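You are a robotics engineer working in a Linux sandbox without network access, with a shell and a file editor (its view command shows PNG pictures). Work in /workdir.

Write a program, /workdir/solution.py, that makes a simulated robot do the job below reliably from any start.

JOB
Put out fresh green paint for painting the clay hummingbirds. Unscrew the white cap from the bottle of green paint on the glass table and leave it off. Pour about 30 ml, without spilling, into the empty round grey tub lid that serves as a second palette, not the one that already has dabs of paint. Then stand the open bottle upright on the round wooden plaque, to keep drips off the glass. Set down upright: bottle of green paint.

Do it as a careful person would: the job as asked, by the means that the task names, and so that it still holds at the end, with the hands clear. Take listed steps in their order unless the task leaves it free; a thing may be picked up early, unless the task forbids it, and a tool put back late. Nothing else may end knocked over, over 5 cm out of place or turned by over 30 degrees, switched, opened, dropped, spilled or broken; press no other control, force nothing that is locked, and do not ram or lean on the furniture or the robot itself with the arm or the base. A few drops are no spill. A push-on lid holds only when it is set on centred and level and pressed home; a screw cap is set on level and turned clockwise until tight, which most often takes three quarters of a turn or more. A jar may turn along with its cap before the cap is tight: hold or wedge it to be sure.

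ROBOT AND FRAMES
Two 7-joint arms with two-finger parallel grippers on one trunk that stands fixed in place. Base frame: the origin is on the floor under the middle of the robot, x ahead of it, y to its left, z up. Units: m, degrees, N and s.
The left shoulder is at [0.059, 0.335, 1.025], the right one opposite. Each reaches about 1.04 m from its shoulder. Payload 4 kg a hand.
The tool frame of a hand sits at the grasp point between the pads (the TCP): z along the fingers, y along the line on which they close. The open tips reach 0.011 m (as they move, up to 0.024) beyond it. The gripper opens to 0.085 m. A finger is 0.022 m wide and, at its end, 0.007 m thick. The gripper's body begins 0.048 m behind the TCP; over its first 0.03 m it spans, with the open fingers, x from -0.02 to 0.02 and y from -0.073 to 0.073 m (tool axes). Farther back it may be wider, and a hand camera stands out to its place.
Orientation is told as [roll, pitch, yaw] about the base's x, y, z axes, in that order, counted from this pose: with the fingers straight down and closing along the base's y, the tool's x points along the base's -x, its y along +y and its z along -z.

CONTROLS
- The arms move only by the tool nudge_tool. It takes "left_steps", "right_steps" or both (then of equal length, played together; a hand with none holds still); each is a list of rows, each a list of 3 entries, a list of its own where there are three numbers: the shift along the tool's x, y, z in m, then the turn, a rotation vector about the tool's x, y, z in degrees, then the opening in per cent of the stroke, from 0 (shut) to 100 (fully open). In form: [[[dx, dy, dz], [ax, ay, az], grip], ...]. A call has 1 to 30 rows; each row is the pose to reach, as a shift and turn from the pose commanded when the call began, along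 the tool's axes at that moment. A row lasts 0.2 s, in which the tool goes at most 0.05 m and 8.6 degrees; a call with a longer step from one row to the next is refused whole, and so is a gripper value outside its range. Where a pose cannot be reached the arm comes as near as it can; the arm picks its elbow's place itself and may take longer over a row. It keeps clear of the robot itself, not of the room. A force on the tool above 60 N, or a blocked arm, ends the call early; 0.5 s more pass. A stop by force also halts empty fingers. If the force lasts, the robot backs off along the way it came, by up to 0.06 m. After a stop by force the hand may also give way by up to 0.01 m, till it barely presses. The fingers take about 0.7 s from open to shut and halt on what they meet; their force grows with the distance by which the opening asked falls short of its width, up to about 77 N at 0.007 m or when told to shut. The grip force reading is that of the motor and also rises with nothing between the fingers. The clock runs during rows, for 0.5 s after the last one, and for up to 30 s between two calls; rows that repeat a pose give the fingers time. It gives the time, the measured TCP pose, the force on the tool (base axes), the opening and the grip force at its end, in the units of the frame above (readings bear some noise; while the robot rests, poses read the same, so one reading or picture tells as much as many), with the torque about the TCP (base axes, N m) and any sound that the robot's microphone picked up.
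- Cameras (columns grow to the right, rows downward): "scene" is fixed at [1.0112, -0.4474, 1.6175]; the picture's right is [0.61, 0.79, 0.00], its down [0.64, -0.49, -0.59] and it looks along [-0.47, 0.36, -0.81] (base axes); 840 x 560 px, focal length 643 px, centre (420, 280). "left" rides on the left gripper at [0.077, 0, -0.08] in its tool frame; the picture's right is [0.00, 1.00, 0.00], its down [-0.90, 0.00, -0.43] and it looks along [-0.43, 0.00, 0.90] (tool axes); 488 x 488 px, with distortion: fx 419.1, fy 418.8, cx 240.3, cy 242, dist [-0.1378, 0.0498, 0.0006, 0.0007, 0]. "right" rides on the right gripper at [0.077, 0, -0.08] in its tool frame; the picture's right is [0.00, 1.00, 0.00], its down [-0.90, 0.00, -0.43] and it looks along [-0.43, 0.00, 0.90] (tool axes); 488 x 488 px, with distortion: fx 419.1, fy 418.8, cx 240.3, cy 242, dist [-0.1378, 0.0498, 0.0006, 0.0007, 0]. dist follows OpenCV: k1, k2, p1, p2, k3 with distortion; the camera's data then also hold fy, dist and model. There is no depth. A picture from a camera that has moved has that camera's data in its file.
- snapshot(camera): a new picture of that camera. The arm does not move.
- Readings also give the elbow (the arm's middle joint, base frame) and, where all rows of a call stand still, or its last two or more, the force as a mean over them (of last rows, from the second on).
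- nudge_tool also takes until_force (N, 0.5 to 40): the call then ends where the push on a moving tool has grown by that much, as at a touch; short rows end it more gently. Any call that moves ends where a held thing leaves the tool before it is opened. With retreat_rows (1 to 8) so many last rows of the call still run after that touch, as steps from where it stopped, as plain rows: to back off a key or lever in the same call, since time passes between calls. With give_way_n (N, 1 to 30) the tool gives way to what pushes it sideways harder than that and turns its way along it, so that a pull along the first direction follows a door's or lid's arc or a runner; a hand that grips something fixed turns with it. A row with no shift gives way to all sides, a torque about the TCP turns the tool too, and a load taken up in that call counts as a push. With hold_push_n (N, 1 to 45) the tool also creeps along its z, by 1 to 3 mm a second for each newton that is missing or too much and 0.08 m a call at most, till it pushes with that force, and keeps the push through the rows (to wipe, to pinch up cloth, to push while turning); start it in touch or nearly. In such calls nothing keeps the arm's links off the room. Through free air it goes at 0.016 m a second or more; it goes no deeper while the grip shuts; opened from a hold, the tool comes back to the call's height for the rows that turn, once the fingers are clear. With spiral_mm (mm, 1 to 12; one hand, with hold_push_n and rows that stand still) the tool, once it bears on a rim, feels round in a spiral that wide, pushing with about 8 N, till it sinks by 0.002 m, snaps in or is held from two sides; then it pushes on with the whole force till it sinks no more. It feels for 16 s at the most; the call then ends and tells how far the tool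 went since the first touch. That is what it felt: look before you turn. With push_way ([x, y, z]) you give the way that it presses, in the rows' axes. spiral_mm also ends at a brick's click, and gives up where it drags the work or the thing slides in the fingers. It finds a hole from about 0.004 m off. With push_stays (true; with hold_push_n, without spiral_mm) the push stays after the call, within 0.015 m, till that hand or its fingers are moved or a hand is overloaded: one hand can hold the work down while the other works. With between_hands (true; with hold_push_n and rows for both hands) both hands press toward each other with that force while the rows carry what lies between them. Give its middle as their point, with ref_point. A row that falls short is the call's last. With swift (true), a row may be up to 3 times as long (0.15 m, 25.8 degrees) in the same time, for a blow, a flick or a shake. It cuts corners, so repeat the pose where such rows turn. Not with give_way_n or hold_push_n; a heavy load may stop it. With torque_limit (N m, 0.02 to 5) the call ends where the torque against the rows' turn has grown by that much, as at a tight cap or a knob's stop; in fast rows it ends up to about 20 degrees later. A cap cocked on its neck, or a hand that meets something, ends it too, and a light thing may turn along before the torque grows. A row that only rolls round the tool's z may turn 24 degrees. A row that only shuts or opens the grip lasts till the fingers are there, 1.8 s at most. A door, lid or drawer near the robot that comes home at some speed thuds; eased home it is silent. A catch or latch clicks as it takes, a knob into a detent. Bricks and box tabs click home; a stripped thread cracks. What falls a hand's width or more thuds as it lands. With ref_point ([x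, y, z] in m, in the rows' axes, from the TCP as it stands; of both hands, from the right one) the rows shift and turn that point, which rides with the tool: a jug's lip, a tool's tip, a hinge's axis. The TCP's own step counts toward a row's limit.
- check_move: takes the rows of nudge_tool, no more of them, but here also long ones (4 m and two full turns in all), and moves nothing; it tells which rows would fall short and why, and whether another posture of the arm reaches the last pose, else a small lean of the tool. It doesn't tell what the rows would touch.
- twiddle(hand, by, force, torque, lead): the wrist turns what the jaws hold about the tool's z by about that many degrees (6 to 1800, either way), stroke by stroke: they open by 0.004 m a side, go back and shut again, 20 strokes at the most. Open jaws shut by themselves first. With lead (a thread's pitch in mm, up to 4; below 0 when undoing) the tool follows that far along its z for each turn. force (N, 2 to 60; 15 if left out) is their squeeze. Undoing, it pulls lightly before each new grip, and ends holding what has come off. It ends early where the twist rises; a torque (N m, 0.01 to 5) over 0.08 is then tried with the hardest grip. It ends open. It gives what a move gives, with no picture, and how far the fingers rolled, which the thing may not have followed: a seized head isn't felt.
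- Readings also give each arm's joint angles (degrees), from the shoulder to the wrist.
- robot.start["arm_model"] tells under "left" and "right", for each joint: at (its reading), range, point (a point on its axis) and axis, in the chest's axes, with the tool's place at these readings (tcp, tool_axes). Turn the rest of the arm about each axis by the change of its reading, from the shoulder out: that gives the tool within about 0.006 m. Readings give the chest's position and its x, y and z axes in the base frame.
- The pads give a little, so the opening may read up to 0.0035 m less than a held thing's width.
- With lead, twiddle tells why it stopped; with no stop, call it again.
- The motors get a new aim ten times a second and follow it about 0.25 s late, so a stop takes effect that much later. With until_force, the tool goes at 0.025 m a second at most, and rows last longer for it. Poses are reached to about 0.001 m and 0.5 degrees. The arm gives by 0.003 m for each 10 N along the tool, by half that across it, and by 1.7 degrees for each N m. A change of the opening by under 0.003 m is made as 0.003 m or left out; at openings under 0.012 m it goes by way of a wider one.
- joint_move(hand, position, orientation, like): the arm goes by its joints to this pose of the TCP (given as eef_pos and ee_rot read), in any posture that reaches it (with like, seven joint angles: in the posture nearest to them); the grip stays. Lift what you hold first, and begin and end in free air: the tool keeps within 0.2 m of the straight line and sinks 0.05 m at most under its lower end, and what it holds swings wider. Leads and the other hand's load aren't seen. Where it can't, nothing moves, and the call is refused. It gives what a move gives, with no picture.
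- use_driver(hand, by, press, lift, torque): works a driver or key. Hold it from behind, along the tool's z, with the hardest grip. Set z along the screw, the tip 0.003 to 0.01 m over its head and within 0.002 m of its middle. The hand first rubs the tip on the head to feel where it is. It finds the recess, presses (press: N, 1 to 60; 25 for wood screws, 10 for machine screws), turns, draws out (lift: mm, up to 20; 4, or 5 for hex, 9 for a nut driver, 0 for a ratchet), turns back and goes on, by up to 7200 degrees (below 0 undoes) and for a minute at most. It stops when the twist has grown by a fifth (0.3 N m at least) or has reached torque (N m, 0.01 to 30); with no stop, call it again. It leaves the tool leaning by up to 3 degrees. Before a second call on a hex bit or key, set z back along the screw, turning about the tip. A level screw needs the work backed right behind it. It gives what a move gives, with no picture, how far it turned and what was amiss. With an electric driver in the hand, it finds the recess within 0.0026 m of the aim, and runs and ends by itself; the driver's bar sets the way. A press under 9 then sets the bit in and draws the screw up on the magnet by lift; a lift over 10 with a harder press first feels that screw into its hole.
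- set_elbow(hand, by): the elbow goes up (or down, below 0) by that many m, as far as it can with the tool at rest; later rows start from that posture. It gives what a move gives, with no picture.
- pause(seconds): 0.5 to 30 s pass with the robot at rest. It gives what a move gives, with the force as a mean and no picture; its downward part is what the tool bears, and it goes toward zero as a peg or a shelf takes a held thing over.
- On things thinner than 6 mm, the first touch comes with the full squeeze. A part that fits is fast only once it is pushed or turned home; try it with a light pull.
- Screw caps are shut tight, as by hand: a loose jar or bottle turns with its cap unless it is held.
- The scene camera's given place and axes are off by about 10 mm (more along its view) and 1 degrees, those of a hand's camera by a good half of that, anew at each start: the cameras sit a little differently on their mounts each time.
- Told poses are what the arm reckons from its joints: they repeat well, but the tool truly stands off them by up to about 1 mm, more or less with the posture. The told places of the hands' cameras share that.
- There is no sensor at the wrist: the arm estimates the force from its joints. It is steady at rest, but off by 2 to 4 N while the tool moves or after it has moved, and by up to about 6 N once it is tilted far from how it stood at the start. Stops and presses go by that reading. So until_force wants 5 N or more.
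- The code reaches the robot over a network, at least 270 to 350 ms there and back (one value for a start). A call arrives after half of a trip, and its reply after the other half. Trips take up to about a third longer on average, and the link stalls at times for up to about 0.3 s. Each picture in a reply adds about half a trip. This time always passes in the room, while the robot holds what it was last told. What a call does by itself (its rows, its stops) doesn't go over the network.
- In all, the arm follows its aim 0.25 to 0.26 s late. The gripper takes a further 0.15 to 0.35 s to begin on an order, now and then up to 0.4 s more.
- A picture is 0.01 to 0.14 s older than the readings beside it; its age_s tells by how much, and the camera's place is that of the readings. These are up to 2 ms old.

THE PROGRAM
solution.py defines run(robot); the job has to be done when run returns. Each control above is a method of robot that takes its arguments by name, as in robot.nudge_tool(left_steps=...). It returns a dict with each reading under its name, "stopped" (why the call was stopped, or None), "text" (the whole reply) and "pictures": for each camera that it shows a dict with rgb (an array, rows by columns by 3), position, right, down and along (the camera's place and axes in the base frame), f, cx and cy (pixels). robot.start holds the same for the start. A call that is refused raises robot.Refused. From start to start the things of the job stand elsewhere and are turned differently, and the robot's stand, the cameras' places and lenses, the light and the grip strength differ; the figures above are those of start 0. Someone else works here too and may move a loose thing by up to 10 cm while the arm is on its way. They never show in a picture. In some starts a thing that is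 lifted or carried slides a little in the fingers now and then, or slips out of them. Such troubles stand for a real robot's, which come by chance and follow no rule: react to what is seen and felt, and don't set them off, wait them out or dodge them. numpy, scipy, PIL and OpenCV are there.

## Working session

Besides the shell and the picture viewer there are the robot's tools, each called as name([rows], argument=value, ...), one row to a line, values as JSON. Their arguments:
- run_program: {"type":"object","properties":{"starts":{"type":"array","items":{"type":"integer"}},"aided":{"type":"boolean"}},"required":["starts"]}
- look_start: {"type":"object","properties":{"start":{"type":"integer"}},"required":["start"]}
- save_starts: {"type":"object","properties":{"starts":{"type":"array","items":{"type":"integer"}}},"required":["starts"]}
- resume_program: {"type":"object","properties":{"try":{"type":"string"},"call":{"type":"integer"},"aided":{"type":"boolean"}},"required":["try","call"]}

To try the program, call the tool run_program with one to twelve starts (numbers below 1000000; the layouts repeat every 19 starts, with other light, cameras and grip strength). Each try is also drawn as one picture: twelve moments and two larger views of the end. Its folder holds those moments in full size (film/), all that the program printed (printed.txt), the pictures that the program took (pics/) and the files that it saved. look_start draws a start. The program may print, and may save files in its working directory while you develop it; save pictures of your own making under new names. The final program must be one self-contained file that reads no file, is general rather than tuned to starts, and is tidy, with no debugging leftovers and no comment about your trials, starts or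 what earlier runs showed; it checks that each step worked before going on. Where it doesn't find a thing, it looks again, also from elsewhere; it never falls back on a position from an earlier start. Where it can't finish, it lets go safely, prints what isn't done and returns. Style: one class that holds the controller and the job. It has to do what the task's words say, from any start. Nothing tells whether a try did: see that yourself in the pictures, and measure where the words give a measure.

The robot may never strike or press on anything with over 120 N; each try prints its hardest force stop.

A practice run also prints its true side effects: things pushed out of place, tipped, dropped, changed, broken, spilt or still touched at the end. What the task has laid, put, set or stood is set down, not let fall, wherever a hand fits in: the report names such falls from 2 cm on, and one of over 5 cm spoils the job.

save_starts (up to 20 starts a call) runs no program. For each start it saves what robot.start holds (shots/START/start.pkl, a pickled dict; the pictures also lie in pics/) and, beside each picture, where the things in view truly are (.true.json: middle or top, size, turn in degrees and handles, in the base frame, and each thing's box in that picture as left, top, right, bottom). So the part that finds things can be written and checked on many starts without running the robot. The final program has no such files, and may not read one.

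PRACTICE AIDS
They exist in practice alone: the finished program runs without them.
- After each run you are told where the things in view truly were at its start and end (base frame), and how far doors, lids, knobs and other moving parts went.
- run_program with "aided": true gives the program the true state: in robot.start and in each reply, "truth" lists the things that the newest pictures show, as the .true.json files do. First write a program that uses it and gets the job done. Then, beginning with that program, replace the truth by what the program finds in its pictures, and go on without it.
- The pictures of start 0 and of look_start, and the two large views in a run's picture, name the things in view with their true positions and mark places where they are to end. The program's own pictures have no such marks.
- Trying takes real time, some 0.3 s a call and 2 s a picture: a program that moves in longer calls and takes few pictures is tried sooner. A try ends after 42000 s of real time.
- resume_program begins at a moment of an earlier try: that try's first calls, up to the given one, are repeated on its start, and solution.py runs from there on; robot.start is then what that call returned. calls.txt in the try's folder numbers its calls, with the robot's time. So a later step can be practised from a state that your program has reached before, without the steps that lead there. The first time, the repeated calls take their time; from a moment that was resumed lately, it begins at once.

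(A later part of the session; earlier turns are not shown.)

run_program(starts=[81,82,83,84,85,86,87,88,89,90,91,92], aided=false)

```text
start 81: the program ran to its end; ended at 268 s after 130 calls; force stops 0; side effects: none; picture: runs/019_start81/film.png
truly, at the start (base frame, m): bottle of green paint middle [0.674, -0.033, 0.801], turned 139.0 degrees; spare tub lid middle [0.761, 0.254, 0.745], turned -109.0 degrees; round wooden plaque middle [0.81, -0.143, 0.746], turned 156.0 degrees; bottle cap middle [0.674, -0.033, 0.857], turned 139.0 degrees; bottle cap middle [0.905, -0.245, 0.857], turned -80.0 degrees; bottle cap middle [0.908, -0.18, 0.857], turned -100.0 degrees
truly, at the end (base frame, m): bottle of green paint middle [0.808, -0.141, 0.813], turned 145.0 degrees; spare tub lid middle [0.761, 0.254, 0.745], turned -109.0 degrees; round wooden plaque middle [0.81, -0.143, 0.746], turned 156.0 degrees; bottle cap middle [0.908, -0.18, 0.857], turned -100.0 degrees; bottle cap middle [0.905, -0.245, 0.857], turned -80.0 degrees; bottle of orange paint middle [0.908, -0.18, 0.801], turned -100.0 degrees; bottle of yellow paint middle [0.905, -0.245, 0.801], turned -80.0 degrees; bottle cap middle [0.962, -0.235, 0.857], turned -70.0 degrees; bottle of blue paint middle [0.962, -0.235, 0.801], turned -70.0 degrees; bottle cap middle [0.636, 0.18, 0.749], turned 70.0 degrees; brush jar middle [0.93, 0.23, 0.797], turned 0.0 degrees; bare clay hummingbird middle [1.023, 0.13, 0.764], turned -160.0 degrees; turntable plate middle [0.97, -0.43, 0.787], turned to -0.0 degrees (shut 0.0, open 360.0); pot lid middle [0.925, 0.38, 0.787], turned -90.0 degrees; painting turntable middle [0.97, -0.43, 0.76], turned 0.0 degrees;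 plastic cup middle [1.115, -0.011, 0.772], turned -37.0 degrees
truly, parts that move: turntable plate turns from 0 (shut) to 360 (open) degrees: -0 at the start, -0 to -0 on the way, -0 at the end
Done, with about 30 ml of paint in the lid.

start 82: the program ran to its end; ended at 266 s after 131 calls; force stops 0; side effects: none; picture: runs/019_start82/film.png
truly, at the start (base frame, m): bottle of green paint middle [0.805, -0.06, 0.801], turned -81.0 degrees; spare tub lid middle [0.804, 0.061, 0.745], turned -9.0 degrees; round wooden plaque middle [0.767, -0.296, 0.746], turned -8.0 degrees; bottle cap middle [0.805, -0.06, 0.857], turned -81.0 degrees
truly, at the end (base frame, m): bottle of green paint middle [0.769, -0.295, 0.813], turned -111.0 degrees; spare tub lid middle [0.804, 0.061, 0.745], turned -9.0 degrees; round wooden plaque middle [0.767, -0.296, 0.746], turned -8.0 degrees; bottle cap middle [0.958, -0.18, 0.857], turned -100.0 degrees; bottle cap middle [0.955, -0.245, 0.857], turned -80.0 degrees; bottle of orange paint middle [0.958, -0.18, 0.801], turned -100.0 degrees; bottle of yellow paint middle [0.955, -0.245, 0.801], turned -80.0 degrees; bottle cap middle [1.012, -0.235, 0.857], turned -70.0 degrees; bottle of blue paint middle [1.012, -0.235, 0.801], turned -70.0 degrees; turntable plate middle [1.02, -0.43, 0.787], turned to -0.0 degrees (shut 0.0, open 360.0); bottle cap middle [0.696, 0.25, 0.749], turned -124.0 degrees; painting turntable middle [1.02, -0.43, 0.76], turned 0.0 degrees; used-up paint tub middle [0.95, -0.555, 0.755], turned 20.0 degrees; wooden stirring stick middle [0.968, 0.239, 0.814], turned 8.0 degrees
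truly, parts that move: turntable plate turns from 0 (shut) to 360 (open) degrees: -0 at the start, -0 to -0 on the way, -0 at the end; ink pad lid turns from 0 (shut) to 180 (open) degrees: -0 at the start, -0 to -0 on the way, -0 at the end
Done, with about 29 ml of paint in the lid.

start 83: the program ran to its end; ended at 266 s after 131 calls; force stops 0; side effects: none; picture: runs/019_start83/film.png
truly, at the start (base frame, m): bottle of green paint middle [0.703, 0.05, 0.801], turned 27.0 degrees; spare tub lid middle [0.808, 0.169, 0.745], turned 88.0 degrees; round wooden plaque middle [0.733, -0.214, 0.746], turned -46.0 degrees; bottle cap middle [0.703, 0.05, 0.857], turned 27.0 degrees
truly, at the end (base frame, m): bottle of green paint middle [0.735, -0.212, 0.813], turned -3.0 degrees; spare tub lid middle [0.808, 0.169, 0.745], turned 88.0 degrees; round wooden plaque middle [0.733, -0.214, 0.746], turned -46.0 degrees; bottle cap middle [0.958, -0.18, 0.857], turned -100.0 degrees; bottle cap middle [0.955, -0.245, 0.857], turned -80.0 degrees; bottle cap middle [0.702, 0.229, 0.749], turned -16.0 degrees; bottle of orange paint middle [0.958, -0.18, 0.801], turned -100.0 degrees; bottle of yellow paint middle [0.955, -0.245, 0.801], turned -80.0 degrees; bottle cap middle [1.012, -0.235, 0.857], turned -70.0 degrees; wooden stirring stick middle [0.968, 0.239, 0.814], turned 8.0 degrees; bottle of blue paint middle [1.012, -0.235, 0.801], turned -70.0 degrees; brush jar middle [0.98, 0.23, 0.797], turned 0.0 degrees
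truly, parts that move: turntable plate turns from 0 (shut) to 360 (open) degrees: -0 at the start, -0 to -0 on the way, -0 at the end
Done, with about 30 ml of paint in the lid.

start 84: the program ran to its end; ended at 274 s after 138 calls; force stops 0; side effects: none; picture: runs/019_start84/film.png
truly, at the start (base frame, m): bottle of green paint middle [0.729, -0.008, 0.801], turned -114.0 degrees; spare tub lid middle [0.78, 0.309, 0.745], turned -56.0 degrees; round wooden plaque middle [0.803, -0.107, 0.746], turned 175.0 degrees; bottle cap middle [0.729, -0.008, 0.857], turned -114.0 degrees; bottle cap middle [0.908, -0.18, 0.857], turned -100.0 degrees
truly, at the end (base frame, m): bottle of green paint middle [0.805, -0.106, 0.813], turned -122.0 degrees; spare tub lid middle [0.78, 0.309, 0.745], turned -56.0 degrees; round wooden plaque middle [0.803, -0.107, 0.746], turned 175.0 degrees; bottle cap middle [0.908, -0.18, 0.857], turned -100.0 degrees; bottle cap middle [0.905, -0.245, 0.857], turned -80.0 degrees; bottle of orange paint middle [0.908, -0.18, 0.801], turned -100.0 degrees; bottle of yellow paint middle [0.905, -0.245, 0.801], turned -80.0 degrees; bottle cap middle [0.63, 0.191, 0.749], turned -166.0 degrees; bottle cap middle [0.962, -0.235, 0.857], turned -70.0 degrees; wooden stirring stick middle [0.918, 0.239, 0.814], turned 8.0 degrees; brush jar middle [0.93, 0.23, 0.797], turned 0.0 degrees; bottle of blue paint middle [0.962, -0.235, 0.801], turned -70.0 degrees; bare clay hummingbird middle [1.023, 0.13, 0.764], turned -160.0 degrees; pot lid middle [0.925, 0.38, 0.787], turned -90.0 degrees; pot of red paint middle [0.925, 0.38, 0.765], turned -90.0 degrees; turntable plate middle [0.97, -0.43, 0.787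], turned to -0.0 degrees (shut 0.0, open 360.0)
truly, parts that move: turntable plate turns from 0 (shut) to 360 (open) degrees: -0 at the start, -0 to -0 on the way, -0 at the end
Done, with about 31 ml of paint in the lid.

start 85: the program ran to its end; ended at 238 s after 118 calls; force stops 0; side effects: none; picture: runs/019_start85/film.png
truly, at the start (base frame, m): bottle of green paint middle [0.68, 0.092, 0.801], turned -62.0 degrees; spare tub lid middle [0.789, -0.045, 0.745], turned -50.0 degrees; round wooden plaque middle [0.754, -0.239, 0.746], turned -133.0 degrees; bottle cap middle [0.68, 0.092, 0.857], turned -62.0 degrees
truly, at the end (base frame, m): bottle of green paint middle [0.756, -0.237, 0.813], turned -93.0 degrees; spare tub lid middle [0.789, -0.045, 0.745], turned -50.0 degrees; round wooden plaque middle [0.754, -0.239, 0.746], turned -133.0 degrees; bottle cap middle [0.908, -0.23, 0.857], turned -100.0 degrees; bottle cap middle [0.905, -0.295, 0.857], turned -80.0 degrees; bottle of orange paint middle [0.908, -0.23, 0.801], turned -100.0 degrees; bottle of yellow paint middle [0.905, -0.295, 0.801], turned -80.0 degrees; bottle cap middle [0.962, -0.285, 0.857], turned -70.0 degrees; bottle of blue paint middle [0.962, -0.285, 0.801], turned -70.0 degrees; bottle cap middle [0.649, 0.219, 0.749], turned -106.0 degrees; wooden stirring stick middle [0.918, 0.189, 0.814], turned 8.0 degrees; brush jar middle [0.93, 0.18, 0.797], turned 0.0 degrees; bare clay hummingbird middle [1.023, 0.08, 0.764], turned -160.0 degrees; turntable plate middle [0.97, -0.48, 0.787], turned to -0.0 degrees (shut 0.0, open 360.0)
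truly, parts that move: turntable plate turns from 0 (shut) to 360 (open) degrees: -0 at the start, -0 to -0 on the way, -0 at the end
Done, with about 30 ml of paint in the lid.

start 86: the program ran to its end; ended at 279 s after 137 calls; force stops 0; side effects: none; picture: runs/019_start86/film.png
truly, at the start (base frame, m): bottle of green paint middle [0.633, -0.015, 0.801], turned 151.0 degrees; spare tub lid middle [0.811, 0.03, 0.745], turned -88.0 degrees; round wooden plaque middle [0.667, -0.146, 0.746], turned 7.0 degrees; bottle cap middle [0.633, -0.015, 0.857], turned 151.0 degrees
truly, at the end (base frame, m): bottle of green paint middle [0.668, -0.145, 0.813], turned 140.0 degrees; spare tub lid middle [0.811, 0.03, 0.745], turned -88.0 degrees; round wooden plaque middle [0.667, -0.146, 0.746], turned 7.0 degrees; bottle cap middle [0.658, 0.119, 0.749], turned 116.0 degrees; wooden stirring stick middle [0.918, 0.189, 0.814], turned 8.0 degrees; brush jar middle [0.93, 0.18, 0.797], turned 0.0 degrees; bottle cap middle [0.908, -0.23, 0.857], turned -100.0 degrees; bottle cap middle [0.905, -0.295, 0.857], turned -80.0 degrees; bottle of orange paint middle [0.908, -0.23, 0.801], turned -100.0 degrees; bottle of yellow paint middle [0.905, -0.295, 0.801], turned -80.0 degrees; pot lid middle [0.925, 0.33, 0.787], turned -90.0 degrees; bare clay hummingbird middle [1.023, 0.08, 0.764], turned -160.0 degrees; bottle cap middle [0.962, -0.285, 0.857], turned -70.0 degrees; pot of red paint middle [0.925, 0.33, 0.765], turned -90.0 degrees
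Done, with about 29 ml of paint in the lid.

start 87: the program ran to its end; ended at 267 s after 126 calls; force stops 0; side effects: none; picture: runs/019_start87/film.png
truly, at the start (base frame, m): bottle of green paint middle [0.635, 0.04, 0.801], turned -52.0 degrees; spare tub lid middle [0.733, 0.266, 0.745], turned -73.0 degrees; round wooden plaque middle [0.638, -0.334, 0.746], turned 116.0 degrees; bottle cap middle [0.635, 0.04, 0.857], turned -52.0 degrees; bottle cap middle [0.858, -0.23, 0.857], turned -100.0 degrees; bottle cap middle [0.855, -0.295, 0.857], turned -80.0 degrees; wooden stirring stick middle [0.868, 0.189, 0.814], turned 8.0 degrees; bottle of orange paint middle [0.858, -0.23, 0.801], turned -100.0 degrees; bottle of yellow paint middle [0.855, -0.295, 0.801], turned -80.0 degrees; brush jar middle [0.88, 0.18, 0.797], turned 0.0 degrees; bottle cap middle [0.912, -0.285, 0.857], turned -70.0 degrees; pot lid middle [0.875, 0.33, 0.787], turned -90.0 degrees
truly, at the end (base frame, m): bottle of green paint middle [0.636, -0.334, 0.813], turned -35.0 degrees; spare tub lid middle [0.733, 0.266, 0.745], turned -73.0 degrees; round wooden plaque middle [0.638, -0.334, 0.746], turned 116.0 degrees; bottle cap middle [0.855, -0.295, 0.857], turned -80.0 degrees; bottle of yellow paint middle [0.855, -0.295, 0.801], turned -80.0 degrees; bottle cap middle [0.858, -0.23, 0.857], turned -100.0 degrees; bottle of orange paint middle [0.858, -0.23, 0.801], turned -100.0 degrees; bottle cap middle [0.912, -0.285, 0.857], turned -70.0 degrees; bottle of blue paint middle [0.912, -0.285, 0.801], turned -70.0 degrees; turntable plate middle [0.92, -0.48, 0.787], turned to -0.0 degrees (shut 0.0, open 360.0); painting turntable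 middle [0.92, -0.48, 0.76], turned 0.0 degrees; bottle cap middle [0.614, 0.17, 0.749], turned -103.0 degrees
truly, parts that move: turntable plate turns from 0 (shut) to 360 (open) degrees: -0 at the start, -0 to -0 on the way, -0 at the end
Done, with about 29 ml of paint in the lid.

start 88: the program ran to its end; ended at 260 s after 142 calls; force stops 0; side effects: none; picture: runs/019_start88/film.png
truly, at the start (base frame, m): bottle of green paint middle [0.861, -0.253, 0.801], turned 126.0 degrees; spare tub lid middle [0.92, 0.008, 0.745], turned 7.0 degrees; round wooden plaque middle [0.735, -0.126, 0.746], turned -110.0 degrees
truly, at the end (base frame, m): bottle of green paint middle [0.737, -0.125, 0.813], turned 126.0 degrees; spare tub lid middle [0.92, 0.008, 0.745], turned 7.0 degrees; round wooden plaque middle [0.735, -0.126, 0.746], turned -110.0 degrees; bottle cap middle [0.677, 0.23, 0.749], turned 103.0 degrees; wooden stirring stick middle [0.968, 0.189, 0.814], turned 8.0 degrees; bottle cap middle [0.958, -0.23, 0.857], turned -100.0 degrees; brush jar middle [0.98, 0.18, 0.797], turned 0.0 degrees; bottle cap middle [0.955, -0.295, 0.857], turned -80.0 degrees; bottle of orange paint middle [0.958, -0.23, 0.801], turned -100.0 degrees; bottle of yellow paint middle [0.955, -0.295, 0.801], turned -80.0 degrees; bottle cap middle [1.012, -0.285, 0.857], turned -70.0 degrees; bottle of blue paint middle [1.012, -0.285, 0.801], turned -70.0 degrees
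truly, parts that move: turntable plate turns from 0 (shut) to 360 (open) degrees: -0 at the start, -0 to -0 on the way, -0 at the end; ink pad lid turns from 0 (shut) to 180 (open) degrees: -0 at the start, -0 to -0 on the way, -0 at the end
Done, with about 31 ml of paint in the lid.

start 89: the program ran to its end; ended at 281 s after 144 calls; force stops 0; side effects: none; picture: runs/019_start89/film.png
truly, at the start (base frame, m): bottle of green paint middle [0.829, 0.019, 0.801], turned 12.0 degrees; spare tub lid middle [0.684, 0.306, 0.745], turned -77.0 degrees; round wooden plaque middle [0.806, -0.394, 0.746], turned -127.0 degrees; bottle cap middle [0.829, 0.019, 0.857], turned 12.0 degrees; bottle cap middle [0.905, -0.245, 0.857], turned -80.0 degrees; bottle cap middle [0.908, -0.18, 0.857], turned -100.0 degrees
truly, at the end (base frame, m): bottle of green paint middle [0.805, -0.393, 0.813], turned -18.0 degrees; spare tub lid middle [0.684, 0.306, 0.745], turned -77.0 degrees; round wooden plaque middle [0.806, -0.394, 0.746], turned -127.0 degrees; bottle cap middle [0.908, -0.18, 0.857], turned -100.0 degrees; bottle cap middle [0.905, -0.245, 0.857], turned -80.0 degrees; bottle cap middle [0.962, -0.235, 0.857], turned -70.0 degrees; bottle of orange paint middle [0.908, -0.18, 0.801], turned -100.0 degrees; bottle of yellow paint middle [0.905, -0.245, 0.801], turned -80.0 degrees; bottle of blue paint middle [0.962, -0.235, 0.801], turned -70.0 degrees; turntable plate middle [0.97, -0.43, 0.787], turned to -0.0 degrees (shut 0.0, open 360.0); used-up paint tub middle [0.9, -0.555, 0.755], turned 20.0 degrees; painting turntable middle [0.97, -0.43, 0.76], turned 0.0 degrees
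truly, parts that move: turntable plate turns from 0 (shut) to 360 (open) degrees: -0 at the start, -0 to -0 on the way, -0 at the end; ink pad lid turns from 0 (shut) to 180 (open) degrees: -0 at the start, -0 to -0 on the way, -0 at the end
Done, with about 31 ml of paint in the lid.

start 90: the program ran to its end; ended at 272 s after 142 calls; force stops 0; side effects: none; picture: runs/019_start90/film.png
truly, at the start (base frame, m): bottle of green paint middle [0.744, -0.102, 0.801], turned -167.0 degrees; spare tub lid middle [0.7, 0.334, 0.745], turned -51.0 degrees; round wooden plaque middle [0.794, -0.383, 0.746], turned 4.0 degrees; bottle cap middle [0.744, -0.102, 0.857], turned -167.0 degrees
truly, at the end (base frame, m): bottle of green paint middle [0.795, -0.38, 0.813], turned -179.0 degrees; spare tub lid middle [0.7, 0.334, 0.745], turned -51.0 degrees; round wooden plaque middle [0.794, -0.383, 0.746], turned 4.0 degrees; bottle cap middle [0.908, -0.23, 0.857], turned -100.0 degrees; bottle cap middle [0.905, -0.295, 0.857], turned -80.0 degrees; bottle of yellow paint middle [0.905, -0.295, 0.801], turned -80.0 degrees; bottle of orange paint middle [0.908, -0.23, 0.801], turned -100.0 degrees; bottle cap middle [0.962, -0.285, 0.857], turned -70.0 degrees; bottle of blue paint middle [0.962, -0.285, 0.801], turned -70.0 degrees; turntable plate middle [0.97, -0.48, 0.787], turned to -0.0 degrees (shut 0.0, open 360.0); painting turntable middle [0.97, -0.48, 0.76], turned 0.0 degrees; used-up paint tub middle [0.9, -0.605, 0.755], turned 20.0 degrees
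truly, parts that move: turntable plate turns from 0 (shut) to 360 (open) degrees: -0 at the start, -0 to -0 on the way, -0 at the end; ink pad lid turns from 0 (shut) to 180 (open) degrees: -0 at the start, -0 to -0 on the way, -0 at the end
Done, with about 29 ml of paint in the lid.

start 91: the program ran to its end; ended at 266 s after 140 calls; force stops 0; side effects: none; picture: runs/019_start91/film.png
truly, at the start (base frame, m): bottle of green paint middle [0.846, -0.095, 0.801], turned 171.0 degrees; spare tub lid middle [0.792, 0.241, 0.745], turned 179.0 degrees; round wooden plaque middle [0.801, -0.277, 0.746], turned -88.0 degrees; bottle cap middle [0.846, -0.095, 0.857], turned 171.0 degrees; bottle cap middle [0.955, -0.195, 0.857], turned -80.0 degrees
truly, at the end (base frame, m): bottle of green paint middle [0.801, -0.276, 0.813], turned 168.0 degrees; spare tub lid middle [0.792, 0.241, 0.745], turned 179.0 degrees; round wooden plaque middle [0.801, -0.277, 0.746], turned -88.0 degrees; bottle cap middle [0.958, -0.13, 0.857], turned -100.0 degrees; bottle cap middle [0.955, -0.195, 0.857], turned -80.0 degrees; bottle of yellow paint middle [0.955, -0.195, 0.801], turned -80.0 degrees; bottle of orange paint middle [0.958, -0.13, 0.801], turned -100.0 degrees; bottle cap middle [1.012, -0.185, 0.857], turned -70.0 degrees; bottle of blue paint middle [1.012, -0.185, 0.801], turned -70.0 degrees; turntable plate middle [1.02, -0.38, 0.787], turned to -0.0 degrees (shut 0.0, open 360.0); used-up paint tub middle [0.95, -0.505, 0.755], turned 20.0 degrees; painting turntable middle [1.02, -0.38, 0.76], turned 0.0 degrees; bottle cap middle [0.677, 0.28, 0.749], turned 140.0 degrees
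truly, parts that move: turntable plate turns from 0 (shut) to 360 (open) degrees: -0 at the start, -0 to -0 on the way, -0 at the end; ink pad lid turns from 0 (shut) to 180 (open) degrees: -0 at the start, -0 to -0 on the way, -0 at the end
Done, with about 30 ml of paint in the lid.

start 92: the program ran to its end; ended at 260 s after 132 calls; force stops 0; side effects: none; picture: runs/019_start92/film.png
truly, at the start (base frame, m): bottle of green paint middle [0.814, -0.004, 0.801], turned -150.0 degrees; spare tub lid middle [0.772, 0.219, 0.745], turned 35.0 degrees; round wooden plaque middle [0.69, -0.172, 0.746], turned 49.0 degrees; bottle cap middle [0.814, -0.004, 0.857], turned -150.0 degrees; bottle cap middle [0.905, -0.195, 0.857], turned -80.0 degrees
truly, at the end (base frame, m): bottle of green paint middle [0.69, -0.171, 0.813], turned -176.0 degrees; spare tub lid middle [0.772, 0.219, 0.745], turned 35.0 degrees; round wooden plaque middle [0.69, -0.172, 0.746], turned 49.0 degrees; bottle cap middle [0.644, 0.22, 0.749], turned 168.0 degrees; bottle cap middle [0.908, -0.13, 0.857], turned -100.0 degrees; bottle cap middle [0.905, -0.195, 0.857], turned -80.0 degrees; bottle of yellow paint middle [0.905, -0.195, 0.801], turned -80.0 degrees; bottle of orange paint middle [0.908, -0.13, 0.801], turned -100.0 degrees; bottle cap middle [0.962, -0.185, 0.857], turned -70.0 degrees; bottle of blue paint middle [0.962, -0.185, 0.801], turned -70.0 degrees; wooden stirring stick middle [0.918, 0.289, 0.814], turned 8.0 degrees; brush jar middle [0.93, 0.28, 0.797], turned 0.0 degrees
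truly, parts that move: turntable plate turns from 0 (shut) to 360 (open) degrees: -0 at the start, -0 to -0 on the way, -0 at the end
Done, with about 28 ml of paint in the lid.
```

```bash
cd /workdir; cmp solution.py dev/final1.py && cmp solution.py runs/019_start92/solution.py && echo same; ls runs/019_start81/film; cat > dev/ends.py <<'E'
import sys,glob,cv2,numpy as np
ims=[]
for d in sorted(glob.glob(f'/workdir/runs/{sys.argv[1]}_*')):
    f=sorted(glob.glob(d+'/film/*'))[-1]; im=cv2.imread(f); im=cv2.resize(im,(600,400),interpolation=cv2.INTER_AREA)
    cv2.putText(im,d.split('_')[-1],(5,18),0,.6,(0,255,255),2); ims.append(im)
while len(ims)%3: ims.append(np.zeros_like(ims[0]))
cv2.imwrite('/workdir/dev/a.jpg',np.vstack([np.hstack(ims[i:i+3]) for i in range(0,len(ims),3)]))
E
python dev/ends.py 019
```

```text
same
00_0s.png
01_22s.png
02_43s.png
03_54s.png
04_78s.png
05_119s.png
06_147s.png
07_164s.png
08_192s.png
09_214s.png
10_252s.png
11_268s.png
```

View /workdir/dev/a.jpg

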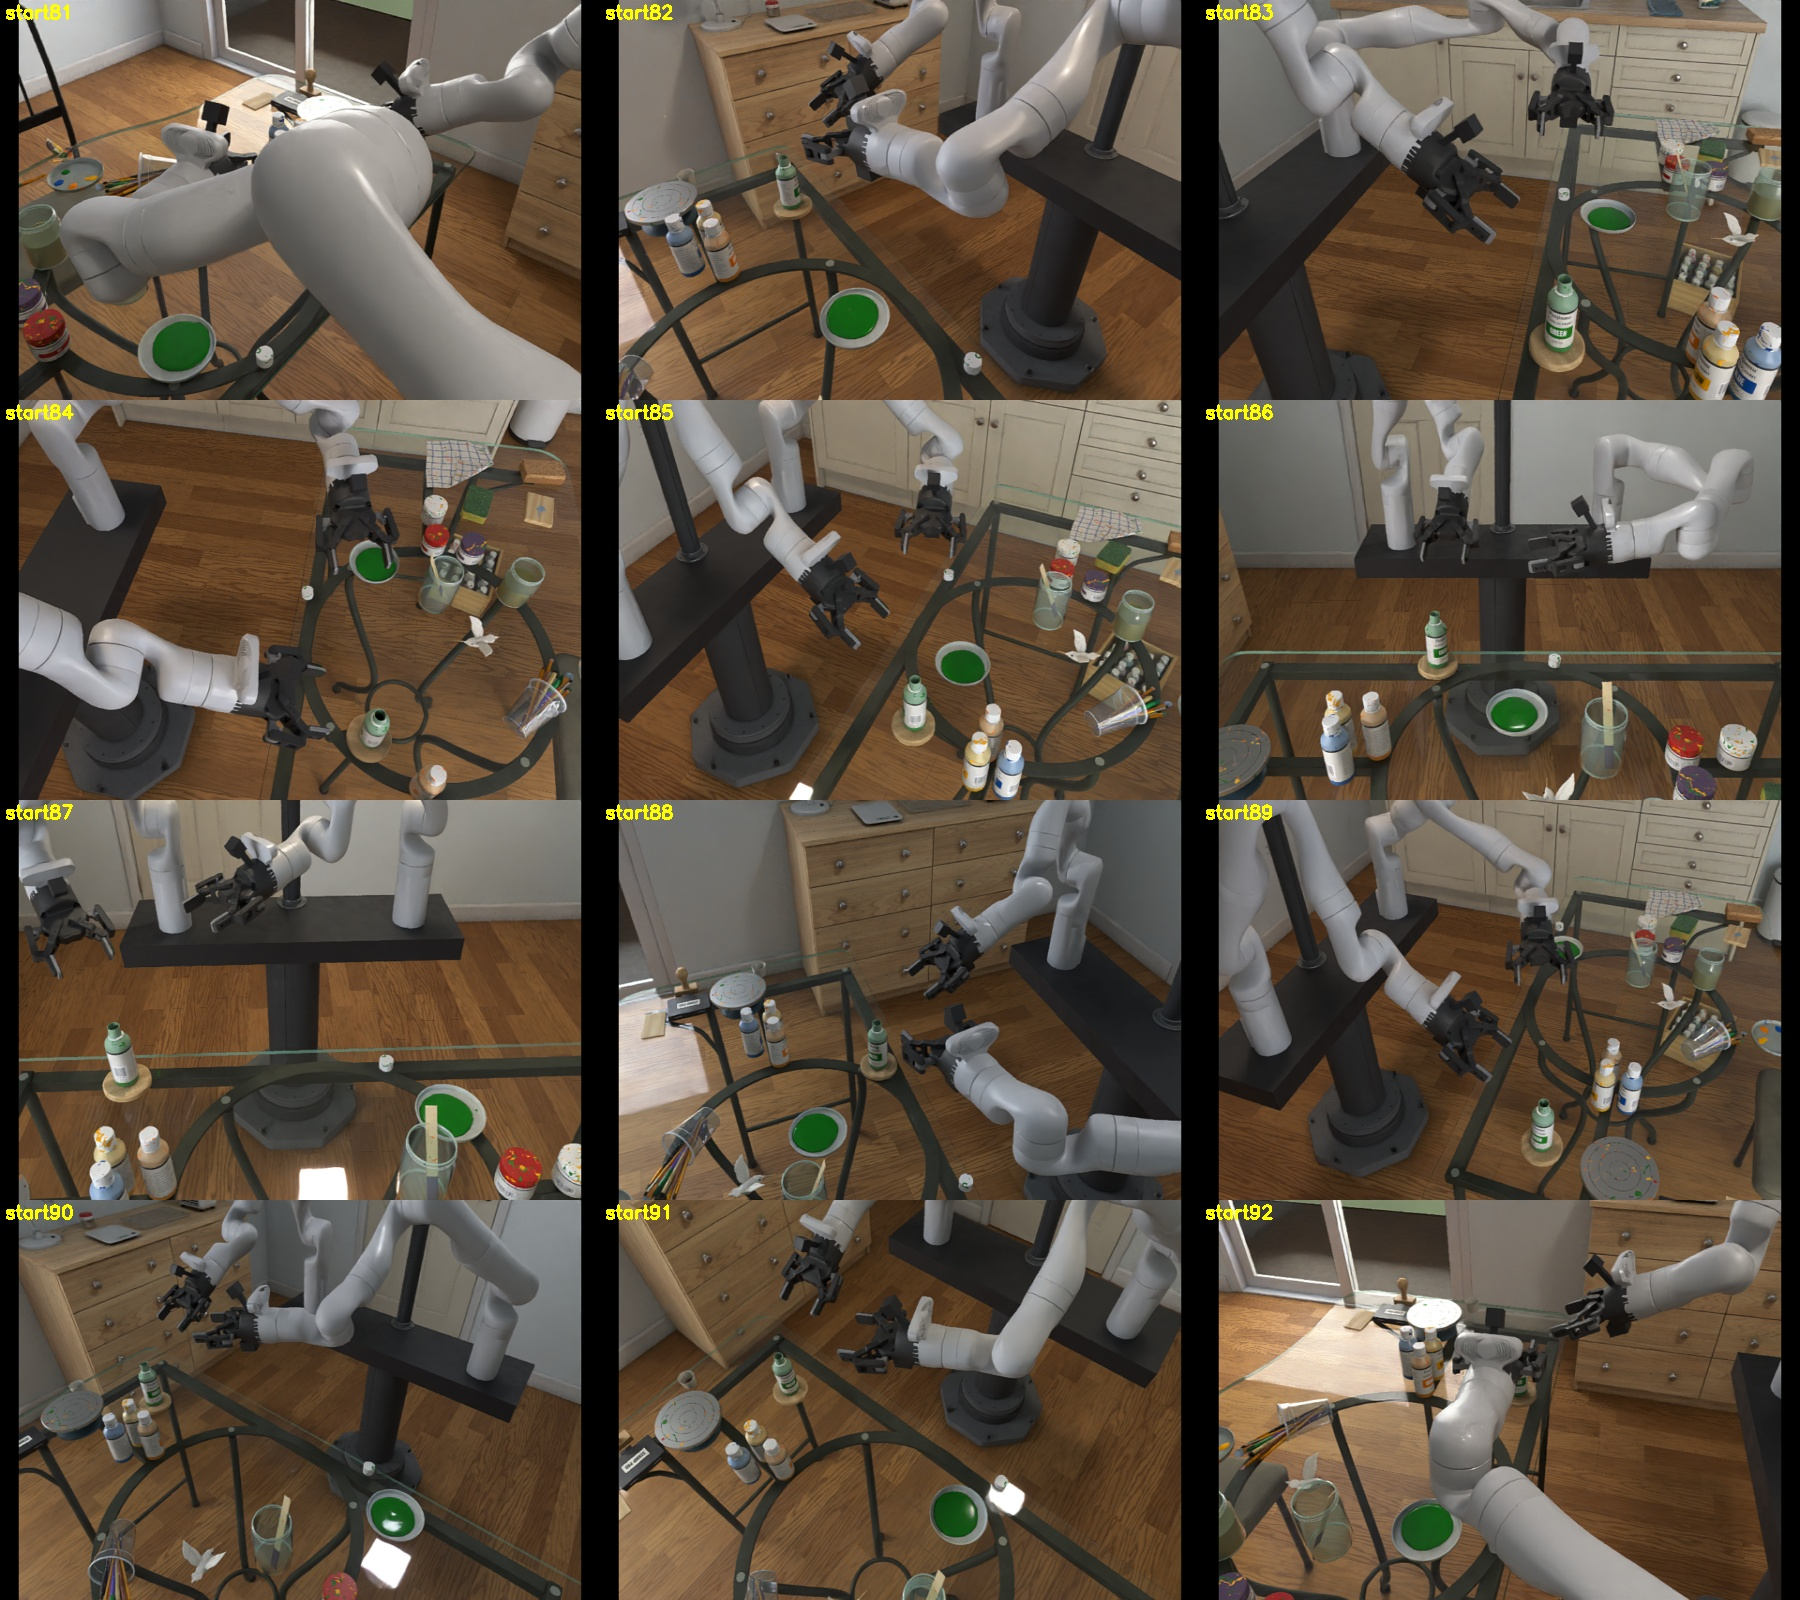

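run_program(starts=[93,94,95,96,97,98,99,4711,20023,315007,777001,902345], aided=false)

```text
start 93: the program ran to its end; ended at 269 s after 136 calls; force stops 0; side effects: none; picture: runs/020_start93/film.png
truly, at the start (base frame, m): bottle of green paint middle [0.658, -0.22, 0.801], turned -65.0 degrees; spare tub lid middle [0.674, -0.032, 0.745], turned -66.0 degrees; round wooden plaque middle [0.689, -0.36, 0.746], turned -82.0 degrees; bottle cap middle [0.658, -0.22, 0.857], turned -65.0 degrees
truly, at the end (base frame, m): bottle of green paint middle [0.687, -0.359, 0.813], turned -78.0 degrees; spare tub lid middle [0.674, -0.032, 0.745], turned -66.0 degrees; round wooden plaque middle [0.689, -0.36, 0.746], turned -82.0 degrees; bottle cap middle [0.905, -0.295, 0.857], turned -80.0 degrees; bottle of yellow paint middle [0.905, -0.295, 0.801], turned -80.0 degrees; bottle cap middle [0.908, -0.23, 0.857], turned -100.0 degrees; bottle of orange paint middle [0.908, -0.23, 0.801], turned -100.0 degrees; bottle cap middle [0.962, -0.285, 0.857], turned -70.0 degrees; used-up paint tub middle [0.9, -0.605, 0.755], turned 20.0 degrees; turntable plate middle [0.97, -0.48, 0.787], turned to -0.0 degrees (shut 0.0, open 360.0); bottle of blue paint middle [0.962, -0.285, 0.801], turned -70.0 degrees; painting turntable middle [0.97, -0.48, 0.76], turned 0.0 degrees
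truly, parts that move: turntable plate turns from 0 (shut) to 360 (open) degrees: -0 at the start, -0 to -0 on the way, -0 at the end
Done, with about 30 ml of paint in the lid.

start 94: the program ran to its end; ended at 269 s after 126 calls; force stops 0; side effects: none; picture: runs/020_start94/film.png
truly, at the start (base frame, m): bottle of green paint middle [0.675, 0.122, 0.801], turned 82.0 degrees; spare tub lid middle [0.765, 0.289, 0.745], turned 8.0 degrees; round wooden plaque middle [0.656, -0.345, 0.746], turned 48.0 degrees; bottle cap middle [0.675, 0.122, 0.857], turned 82.0 degrees; bottle cap middle [0.908, -0.18, 0.857], turned -100.0 degrees; bottle cap middle [0.905, -0.245, 0.857], turned -80.0 degrees
truly, at the end (base frame, m): bottle of green paint middle [0.656, -0.343, 0.813], turned 79.0 degrees; spare tub lid middle [0.765, 0.289, 0.745], turned 8.0 degrees; round wooden plaque middle [0.656, -0.345, 0.746], turned 48.0 degrees; bottle cap middle [0.905, -0.245, 0.857], turned -80.0 degrees; bottle of yellow paint middle [0.905, -0.245, 0.801], turned -80.0 degrees; bottle cap middle [0.908, -0.18, 0.857], turned -100.0 degrees; used-up paint tub middle [0.9, -0.555, 0.755], turned 20.0 degrees; bottle cap middle [0.962, -0.235, 0.857], turned -70.0 degrees; bottle of orange paint middle [0.908, -0.18, 0.801], turned -100.0 degrees; turntable plate middle [0.97, -0.43, 0.787], turned to -0.0 degrees (shut 0.0, open 360.0); painting turntable middle [0.97, -0.43, 0.76], turned 0.0 degrees; bottle of blue paint middle [0.962, -0.235, 0.801], turned -70.0 degrees
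truly, parts that move: turntable plate turns from 0 (shut) to 360 (open) degrees: -0 at the start, -0 to -0 on the way, -0 at the end
Done, with about 30 ml of paint in the lid.

start 95: the program ran to its end; ended at 263 s after 126 calls; force stops 0; side effects: none; picture: runs/020_start95/film.png
truly, at the start (base frame, m): bottle of green paint middle [0.643, 0.093, 0.801], turned -91.0 degrees; spare tub lid middle [0.668, 0.294, 0.745], turned -1.0 degrees; round wooden plaque middle [0.696, -0.409, 0.746], turned 95.0 degrees; bottle cap middle [0.643, 0.093, 0.857], turned -91.0 degrees; bottle cap middle [0.908, -0.23, 0.857], turned -100.0 degrees; bottle cap middle [0.905, -0.295, 0.857], turned -80.0 degrees
truly, at the end (base frame, m): bottle of green paint middle [0.696, -0.405, 0.813], turned -98.0 degrees; spare tub lid middle [0.668, 0.294, 0.745], turned -1.0 degrees; round wooden plaque middle [0.696, -0.409, 0.746], turned 95.0 degrees; bottle cap middle [0.908, -0.23, 0.857], turned -100.0 degrees; bottle cap middle [0.905, -0.295, 0.857], turned -80.0 degrees; bottle of orange paint middle [0.908, -0.23, 0.801], turned -100.0 degrees; bottle of yellow paint middle [0.905, -0.295, 0.801], turned -80.0 degrees; bottle cap middle [0.962, -0.285, 0.857], turned -70.0 degrees; used-up paint tub middle [0.9, -0.605, 0.755], turned 20.0 degrees; turntable plate middle [0.97, -0.48, 0.787], turned to -0.0 degrees (shut 0.0, open 360.0); bottle of blue paint middle [0.962, -0.285, 0.801], turned -70.0 degrees; painting turntable middle [0.97, -0.48, 0.76], turned 0.0 degrees
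truly, parts that move: turntable plate turns from 0 (shut) to 360 (open) degrees: -0 at the start, -0 to -0 on the way, -0 at the end; ink pad lid turns from 0 (shut) to 180 (open) degrees: -0 at the start, -0 to -0 on the way, -0 at the end
Done, with about 28 ml of paint in the lid.

start 96: the program ran to its end; ended at 291 s after 150 calls; force stops 0; side effects: none; picture: runs/020_start96/film.png
truly, at the start (base frame, m): bottle of green paint middle [0.731, -0.215, 0.801], turned -50.0 degrees; spare tub lid middle [0.902, 0.04, 0.745], turned -168.0 degrees; round wooden plaque middle [0.742, -0.367, 0.746], turned 3.0 degrees; bottle cap middle [0.731, -0.215, 0.857], turned -50.0 degrees
truly, at the end (base frame, m): bottle of green paint middle [0.741, -0.364, 0.813], turned -27.0 degrees; spare tub lid middle [0.902, 0.04, 0.745], turned -168.0 degrees; round wooden plaque middle [0.742, -0.367, 0.746], turned 3.0 degrees; bottle cap middle [0.958, -0.23, 0.857], turned -100.0 degrees; bottle cap middle [0.955, -0.295, 0.857], turned -80.0 degrees; bottle of yellow paint middle [0.955, -0.295, 0.801], turned -80.0 degrees; bottle of orange paint middle [0.958, -0.23, 0.801], turned -100.0 degrees; bottle cap middle [1.012, -0.285, 0.857], turned -70.0 degrees; bottle of blue paint middle [1.012, -0.285, 0.801], turned -70.0 degrees; turntable plate middle [1.02, -0.48, 0.787], turned to -0.0 degrees (shut 0.0, open 360.0); used-up paint tub middle [0.95, -0.605, 0.755], turned 20.0 degrees; painting turntable middle [1.02, -0.48, 0.76], turned 0.0 degrees
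truly, parts that move: turntable plate turns from 0 (shut) to 360 (open) degrees: -0 at the start, -0 to -0 on the way, -0 at the end; ink pad lid turns from 0 (shut) to 180 (open) degrees: -0 at the start, -0 to -0 on the way, -0 at the end
Done, with about 30 ml of paint in the lid.

start 97: the program ran to its end; ended at 343 s after 167 calls; force stops 0; side effects: none; picture: runs/020_start97/film.png
truly, at the start (base frame, m): bottle of green paint middle [0.691, -0.131, 0.801], turned 73.0 degrees; spare tub lid middle [0.797, 0.203, 0.745], turned -165.0 degrees; round wooden plaque middle [0.794, -0.351, 0.746], turned 90.0 degrees; bottle cap middle [0.691, -0.131, 0.857], turned 73.0 degrees
truly, at the end (base frame, m): bottle of green paint middle [0.794, -0.348, 0.813], turned 75.0 degrees; spare tub lid middle [0.797, 0.203, 0.745], turned -165.0 degrees; round wooden plaque middle [0.794, -0.351, 0.746], turned 90.0 degrees; bottle cap middle [0.958, -0.18, 0.857], turned -100.0 degrees; bottle cap middle [0.955, -0.245, 0.857], turned -80.0 degrees; bottle of orange paint middle [0.958, -0.18, 0.801], turned -100.0 degrees; bottle of yellow paint middle [0.955, -0.245, 0.801], turned -80.0 degrees; bottle cap middle [1.012, -0.235, 0.857], turned -70.0 degrees; bottle of blue paint middle [1.012, -0.235, 0.801], turned -70.0 degrees; turntable plate middle [1.02, -0.43, 0.787], turned to -0.0 degrees (shut 0.0, open 360.0); used-up paint tub middle [0.95, -0.555, 0.755], turned 20.0 degrees; painting turntable middle [1.02, -0.43, 0.76], turned 0.0 degrees
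truly, parts that move: turntable plate turns from 0 (shut) to 360 (open) degrees: -0 at the start, -0 to -0 on the way, -0 at the end; ink pad lid turns from 0 (shut) to 180 (open) degrees: -0 at the start, -0 to -0 on the way, -0 at the end
Setback in standing the bottle on the plaque: the bottle has slid in the fingers.
Done, with about 31 ml of paint in the lid.

start 98: the program ran to its end; ended at 259 s after 129 calls; force stops 0; side effects: none; picture: runs/020_start98/film.png
truly, at the start (base frame, m): bottle of green paint middle [0.672, 0.145, 0.801], turned -142.0 degrees; spare tub lid middle [0.843, -0.069, 0.745], turned 33.0 degrees; round wooden plaque middle [0.678, -0.312, 0.746], turned -158.0 degrees; bottle cap middle [0.672, 0.145, 0.857], turned -142.0 degrees
truly, at the end (base frame, m): bottle of green paint middle [0.677, -0.31, 0.813], turned -134.0 degrees; spare tub lid middle [0.843, -0.069, 0.745], turned 33.0 degrees; round wooden plaque middle [0.678, -0.312, 0.746], turned -158.0 degrees; bottle cap middle [0.905, -0.295, 0.857], turned -80.0 degrees; bottle cap middle [0.908, -0.23, 0.857], turned -100.0 degrees; bottle of yellow paint middle [0.905, -0.295, 0.801], turned -80.0 degrees; bottle of orange paint middle [0.908, -0.23, 0.801], turned -100.0 degrees; bottle cap middle [0.962, -0.285, 0.857], turned -70.0 degrees; bottle of blue paint middle [0.962, -0.285, 0.801], turned -70.0 degrees; turntable plate middle [0.97, -0.48, 0.787], turned to -0.0 degrees (shut 0.0, open 360.0); painting turntable middle [0.97, -0.48, 0.76], turned 0.0 degrees
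truly, parts that move: turntable plate turns from 0 (shut) to 360 (open) degrees: -0 at the start, -0 to -0 on the way, -0 at the end
Done, with about 29 ml of paint in the lid.

start 99: the program ran to its end; ended at 289 s after 142 calls; force stops 0; side effects: none; picture: runs/020_start99/film.png
truly, at the start (base frame, m): bottle of green paint middle [0.869, 0.038, 0.801], turned -60.0 degrees; spare tub lid middle [0.756, 0.342, 0.745], turned -44.0 degrees; round wooden plaque middle [0.756, -0.266, 0.746], turned 4.0 degrees
truly, at the end (base frame, m): bottle of green paint middle [0.757, -0.264, 0.813], turned -86.0 degrees; spare tub lid middle [0.756, 0.342, 0.745], turned -44.0 degrees; round wooden plaque middle [0.756, -0.266, 0.746], turned 4.0 degrees; bottle cap middle [0.908, -0.13, 0.857], turned -100.0 degrees; bottle cap middle [0.905, -0.195, 0.857], turned -80.0 degrees; bottle of yellow paint middle [0.905, -0.195, 0.801], turned -80.0 degrees; bottle of orange paint middle [0.908, -0.13, 0.801], turned -100.0 degrees; bottle cap middle [0.962, -0.185, 0.857], turned -70.0 degrees; bottle of blue paint middle [0.962, -0.185, 0.801], turned -70.0 degrees; turntable plate middle [0.97, -0.38, 0.787], turned to -0.0 degrees (shut 0.0, open 360.0); painting turntable middle [0.97, -0.38, 0.76], turned 0.0 degrees; used-up paint tub middle [0.9, -0.505, 0.755], turned 20.0 degrees; bottle cap middle [0.633, 0.25, 0.749], turned -99.0 degrees
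truly, parts that move: turntable plate turns from 0 (shut) to 360 (open) degrees: -0 at the start, -0 to -0 on the way, -0 at the end; ink pad lid turns from 0 (shut) to 180 (open) degrees: -0 at the start, -0 to -0 on the way, -0 at the end
Done, with about 30 ml of paint in the lid.

start 4711: the program ran to its end; ended at 292 s after 140 calls; force stops 0; side effects: none; picture: runs/020_start4711/film.png
truly, at the start (base frame, m): bottle of green paint middle [0.675, 0.122, 0.801], turned 82.0 degrees; spare tub lid middle [0.765, 0.289, 0.745], turned 8.0 degrees; round wooden plaque middle [0.656, -0.345, 0.746], turned 48.0 degrees; bottle cap middle [0.675, 0.122, 0.857], turned 82.0 degrees; bottle cap middle [0.905, -0.245, 0.857], turned -80.0 degrees
truly, at the end (base frame, m): bottle of green paint middle [0.656, -0.342, 0.813], turned 83.0 degrees; spare tub lid middle [0.765, 0.289, 0.745], turned 8.0 degrees; round wooden plaque middle [0.656, -0.345, 0.746], turned 48.0 degrees; bottle cap middle [0.905, -0.245, 0.857], turned -80.0 degrees; bottle of yellow paint middle [0.905, -0.245, 0.801], turned -80.0 degrees; bottle cap middle [0.908, -0.18, 0.857], turned -100.0 degrees; used-up paint tub middle [0.9, -0.555, 0.755], turned 20.0 degrees; turntable plate middle [0.97, -0.43, 0.787], turned to -0.0 degrees (shut 0.0, open 360.0); bottle of orange paint middle [0.908, -0.18, 0.801], turned -100.0 degrees; bottle cap middle [0.962, -0.235, 0.857], turned -70.0 degrees
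truly, parts that move: turntable plate turns from 0 (shut) to 360 (open) degrees: -0 at the start, -0 to -0 on the way, -0 at the end
Done, with about 35 ml of paint in the lid.

start 20023: the program ran to its end; ended at 263 s after 135 calls; force stops 0; side effects: none; picture: runs/020_start20023/film.png
truly, at the start (base frame, m): bottle of green paint middle [0.814, -0.004, 0.801], turned -150.0 degrees; spare tub lid middle [0.772, 0.219, 0.745], turned 35.0 degrees; round wooden plaque middle [0.69, -0.172, 0.746], turned 49.0 degrees
truly, at the end (base frame, m): bottle of green paint middle [0.69, -0.171, 0.813], turned -175.0 degrees; spare tub lid middle [0.772, 0.219, 0.745], turned 35.0 degrees; round wooden plaque middle [0.69, -0.172, 0.746], turned 49.0 degrees; bottle cap middle [0.643, 0.21, 0.749], turned 168.0 degrees; bottle cap middle [0.908, -0.13, 0.857], turned -100.0 degrees; bottle cap middle [0.905, -0.195, 0.857], turned -80.0 degrees; bottle of yellow paint middle [0.905, -0.195, 0.801], turned -80.0 degrees; bottle of orange paint middle [0.908, -0.13, 0.801], turned -100.0 degrees; bottle cap middle [0.962, -0.185, 0.857], turned -70.0 degrees; wooden stirring stick middle [0.918, 0.289, 0.814], turned 8.0 degrees; bottle of blue paint middle [0.962, -0.185, 0.801], turned -70.0 degrees; brush jar middle [0.93, 0.28, 0.797], turned 0.0 degrees
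truly, parts that move: turntable plate turns from 0 (shut) to 360 (open) degrees: -0 at the start, -0 to -0 on the way, -0 at the end
Done, with about 32 ml of paint in the lid.

start 315007: the program ran to its end; ended at 263 s after 125 calls; force stops 0; side effects: none; picture: runs/020_start315007/film.png
truly, at the start (base frame, m): bottle of green paint middle [0.805, -0.06, 0.801], turned -81.0 degrees; spare tub lid middle [0.804, 0.061, 0.745], turned -9.0 degrees; round wooden plaque middle [0.767, -0.296, 0.746], turned -8.0 degrees; bottle cap middle [0.805, -0.06, 0.857], turned -81.0 degrees
truly, at the end (base frame, m): bottle of green paint middle [0.767, -0.295, 0.813], turned -112.0 degrees; spare tub lid middle [0.804, 0.061, 0.745], turned -9.0 degrees; round wooden plaque middle [0.767, -0.296, 0.746], turned -8.0 degrees; bottle cap middle [0.958, -0.18, 0.857], turned -100.0 degrees; bottle cap middle [0.955, -0.245, 0.857], turned -80.0 degrees; bottle of orange paint middle [0.958, -0.18, 0.801], turned -100.0 degrees; bottle of yellow paint middle [0.955, -0.245, 0.801], turned -80.0 degrees; bottle cap middle [1.012, -0.235, 0.857], turned -70.0 degrees; bottle of blue paint middle [1.012, -0.235, 0.801], turned -70.0 degrees; turntable plate middle [1.02, -0.43, 0.787], turned to -0.0 degrees (shut 0.0, open 360.0); painting turntable middle [1.02, -0.43, 0.76], turned 0.0 degrees; bottle cap middle [0.676, 0.251, 0.749], turned -122.0 degrees; used-up paint tub middle [0.95, -0.555, 0.755], turned 20.0 degrees; wooden stirring stick middle [0.968, 0.239, 0.814], turned 8.0 degrees
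truly, parts that move: turntable plate turns from 0 (shut) to 360 (open) degrees: -0 at the start, -0 to -0 on the way, -0 at the end; ink pad lid turns from 0 (shut) to 180 (open) degrees: -0 at the start, -0 to -0 on the way, -0 at the end
Done, with about 29 ml of paint in the lid.

start 777001: the program ran to its end; ended at 308 s after 150 calls; force stops 0; side effects: none; picture: runs/020_start777001/film.png
truly, at the start (base frame, m): bottle of green paint middle [0.846, -0.095, 0.801], turned 171.0 degrees; spare tub lid middle [0.792, 0.241, 0.745], turned 179.0 degrees; round wooden plaque middle [0.801, -0.277, 0.746], turned -88.0 degrees
truly, at the end (base frame, m): bottle of green paint middle [0.801, -0.274, 0.813], turned 163.0 degrees; spare tub lid middle [0.792, 0.241, 0.745], turned 179.0 degrees; round wooden plaque middle [0.801, -0.277, 0.746], turned -88.0 degrees; bottle cap middle [0.958, -0.13, 0.857], turned -100.0 degrees; bottle cap middle [0.955, -0.195, 0.857], turned -80.0 degrees; bottle of orange paint middle [0.958, -0.13, 0.801], turned -100.0 degrees; bottle of yellow paint middle [0.955, -0.195, 0.801], turned -80.0 degrees; bottle cap middle [1.012, -0.185, 0.857], turned -70.0 degrees; bottle of blue paint middle [1.012, -0.185, 0.801], turned -70.0 degrees; turntable plate middle [1.02, -0.38, 0.787], turned to -0.0 degrees (shut 0.0, open 360.0); used-up paint tub middle [0.95, -0.505, 0.755], turned 20.0 degrees; painting turntable middle [1.02, -0.38, 0.76], turned 0.0 degrees; bottle cap middle [0.677, 0.269, 0.749], turned 134.0 degrees
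truly, parts that move: turntable plate turns from 0 (shut) to 360 (open) degrees: -0 at the start, -0 to -0 on the way, -0 at the end; ink pad lid turns from 0 (shut) to 180 (open) degrees: -0 at the start, -0 to -0 on the way, -0 at the end
Done, with about 32 ml of paint in the lid.

start 902345: the program ran to its end; ended at 259 s after 132 calls; force stops 0; side effects: none; picture: runs/020_start902345/film.png
truly, at the start (base frame, m): bottle of green paint middle [0.814, -0.004, 0.801], turned -150.0 degrees; spare tub lid middle [0.772, 0.219, 0.745], turned 35.0 degrees; round wooden plaque middle [0.69, -0.172, 0.746], turned 49.0 degrees; bottle cap middle [0.814, -0.004, 0.857], turned -150.0 degrees
truly, at the end (base frame, m): bottle of green paint middle [0.691, -0.172, 0.813], turned -177.0 degrees; spare tub lid middle [0.772, 0.219, 0.745], turned 35.0 degrees; round wooden plaque middle [0.69, -0.172, 0.746], turned 49.0 degrees; bottle cap middle [0.637, 0.211, 0.749], turned 163.0 degrees; bottle cap middle [0.908, -0.13, 0.857], turned -100.0 degrees; bottle cap middle [0.905, -0.195, 0.857], turned -80.0 degrees; bottle of yellow paint middle [0.905, -0.195, 0.801], turned -80.0 degrees; bottle of orange paint middle [0.908, -0.13, 0.801], turned -100.0 degrees; bottle cap middle [0.962, -0.185, 0.857], turned -70.0 degrees; wooden stirring stick middle [0.918, 0.289, 0.814], turned 8.0 degrees; bottle of blue paint middle [0.962, -0.185, 0.801], turned -70.0 degrees; brush jar middle [0.93, 0.28, 0.797], turned 0.0 degrees
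truly, parts that move: turntable plate turns from 0 (shut) to 360 (open) degrees: -0 at the start, -0 to -0 on the way, -0 at the end
Done, with about 29 ml of paint in the lid.
```

```bash
cd /workdir && python -c "
import cv2,glob
print(cv2.imread(sorted(glob.glob('runs/019_start82/film/*'))[-1]).shape, cv2.imread('runs/019_start82/pics/000_scene.png').shape)"; cat runs/019_start82/pics/000_scene.json; ls runs/019_start82/pics | tail -12
```

```text
(400, 640, 3) (560, 840, 3)
{"position": [0.9944, 0.5054, 1.3323], "right": [-0.8068, 0.5908, 0.0], "down": [0.3522, 0.4809, -0.803], "along": [-0.4744, -0.6478, -0.596], "f": 598.6, "cx": 420.0, "cy": 280.0, "age_s": 0.039}142_right.json
142_right.png
145_left.json
145_left.png
149_right.json
149_right.png
150_left.json
150_left.png
154_left.json
154_left.png
155_right.json
155_right.png
```

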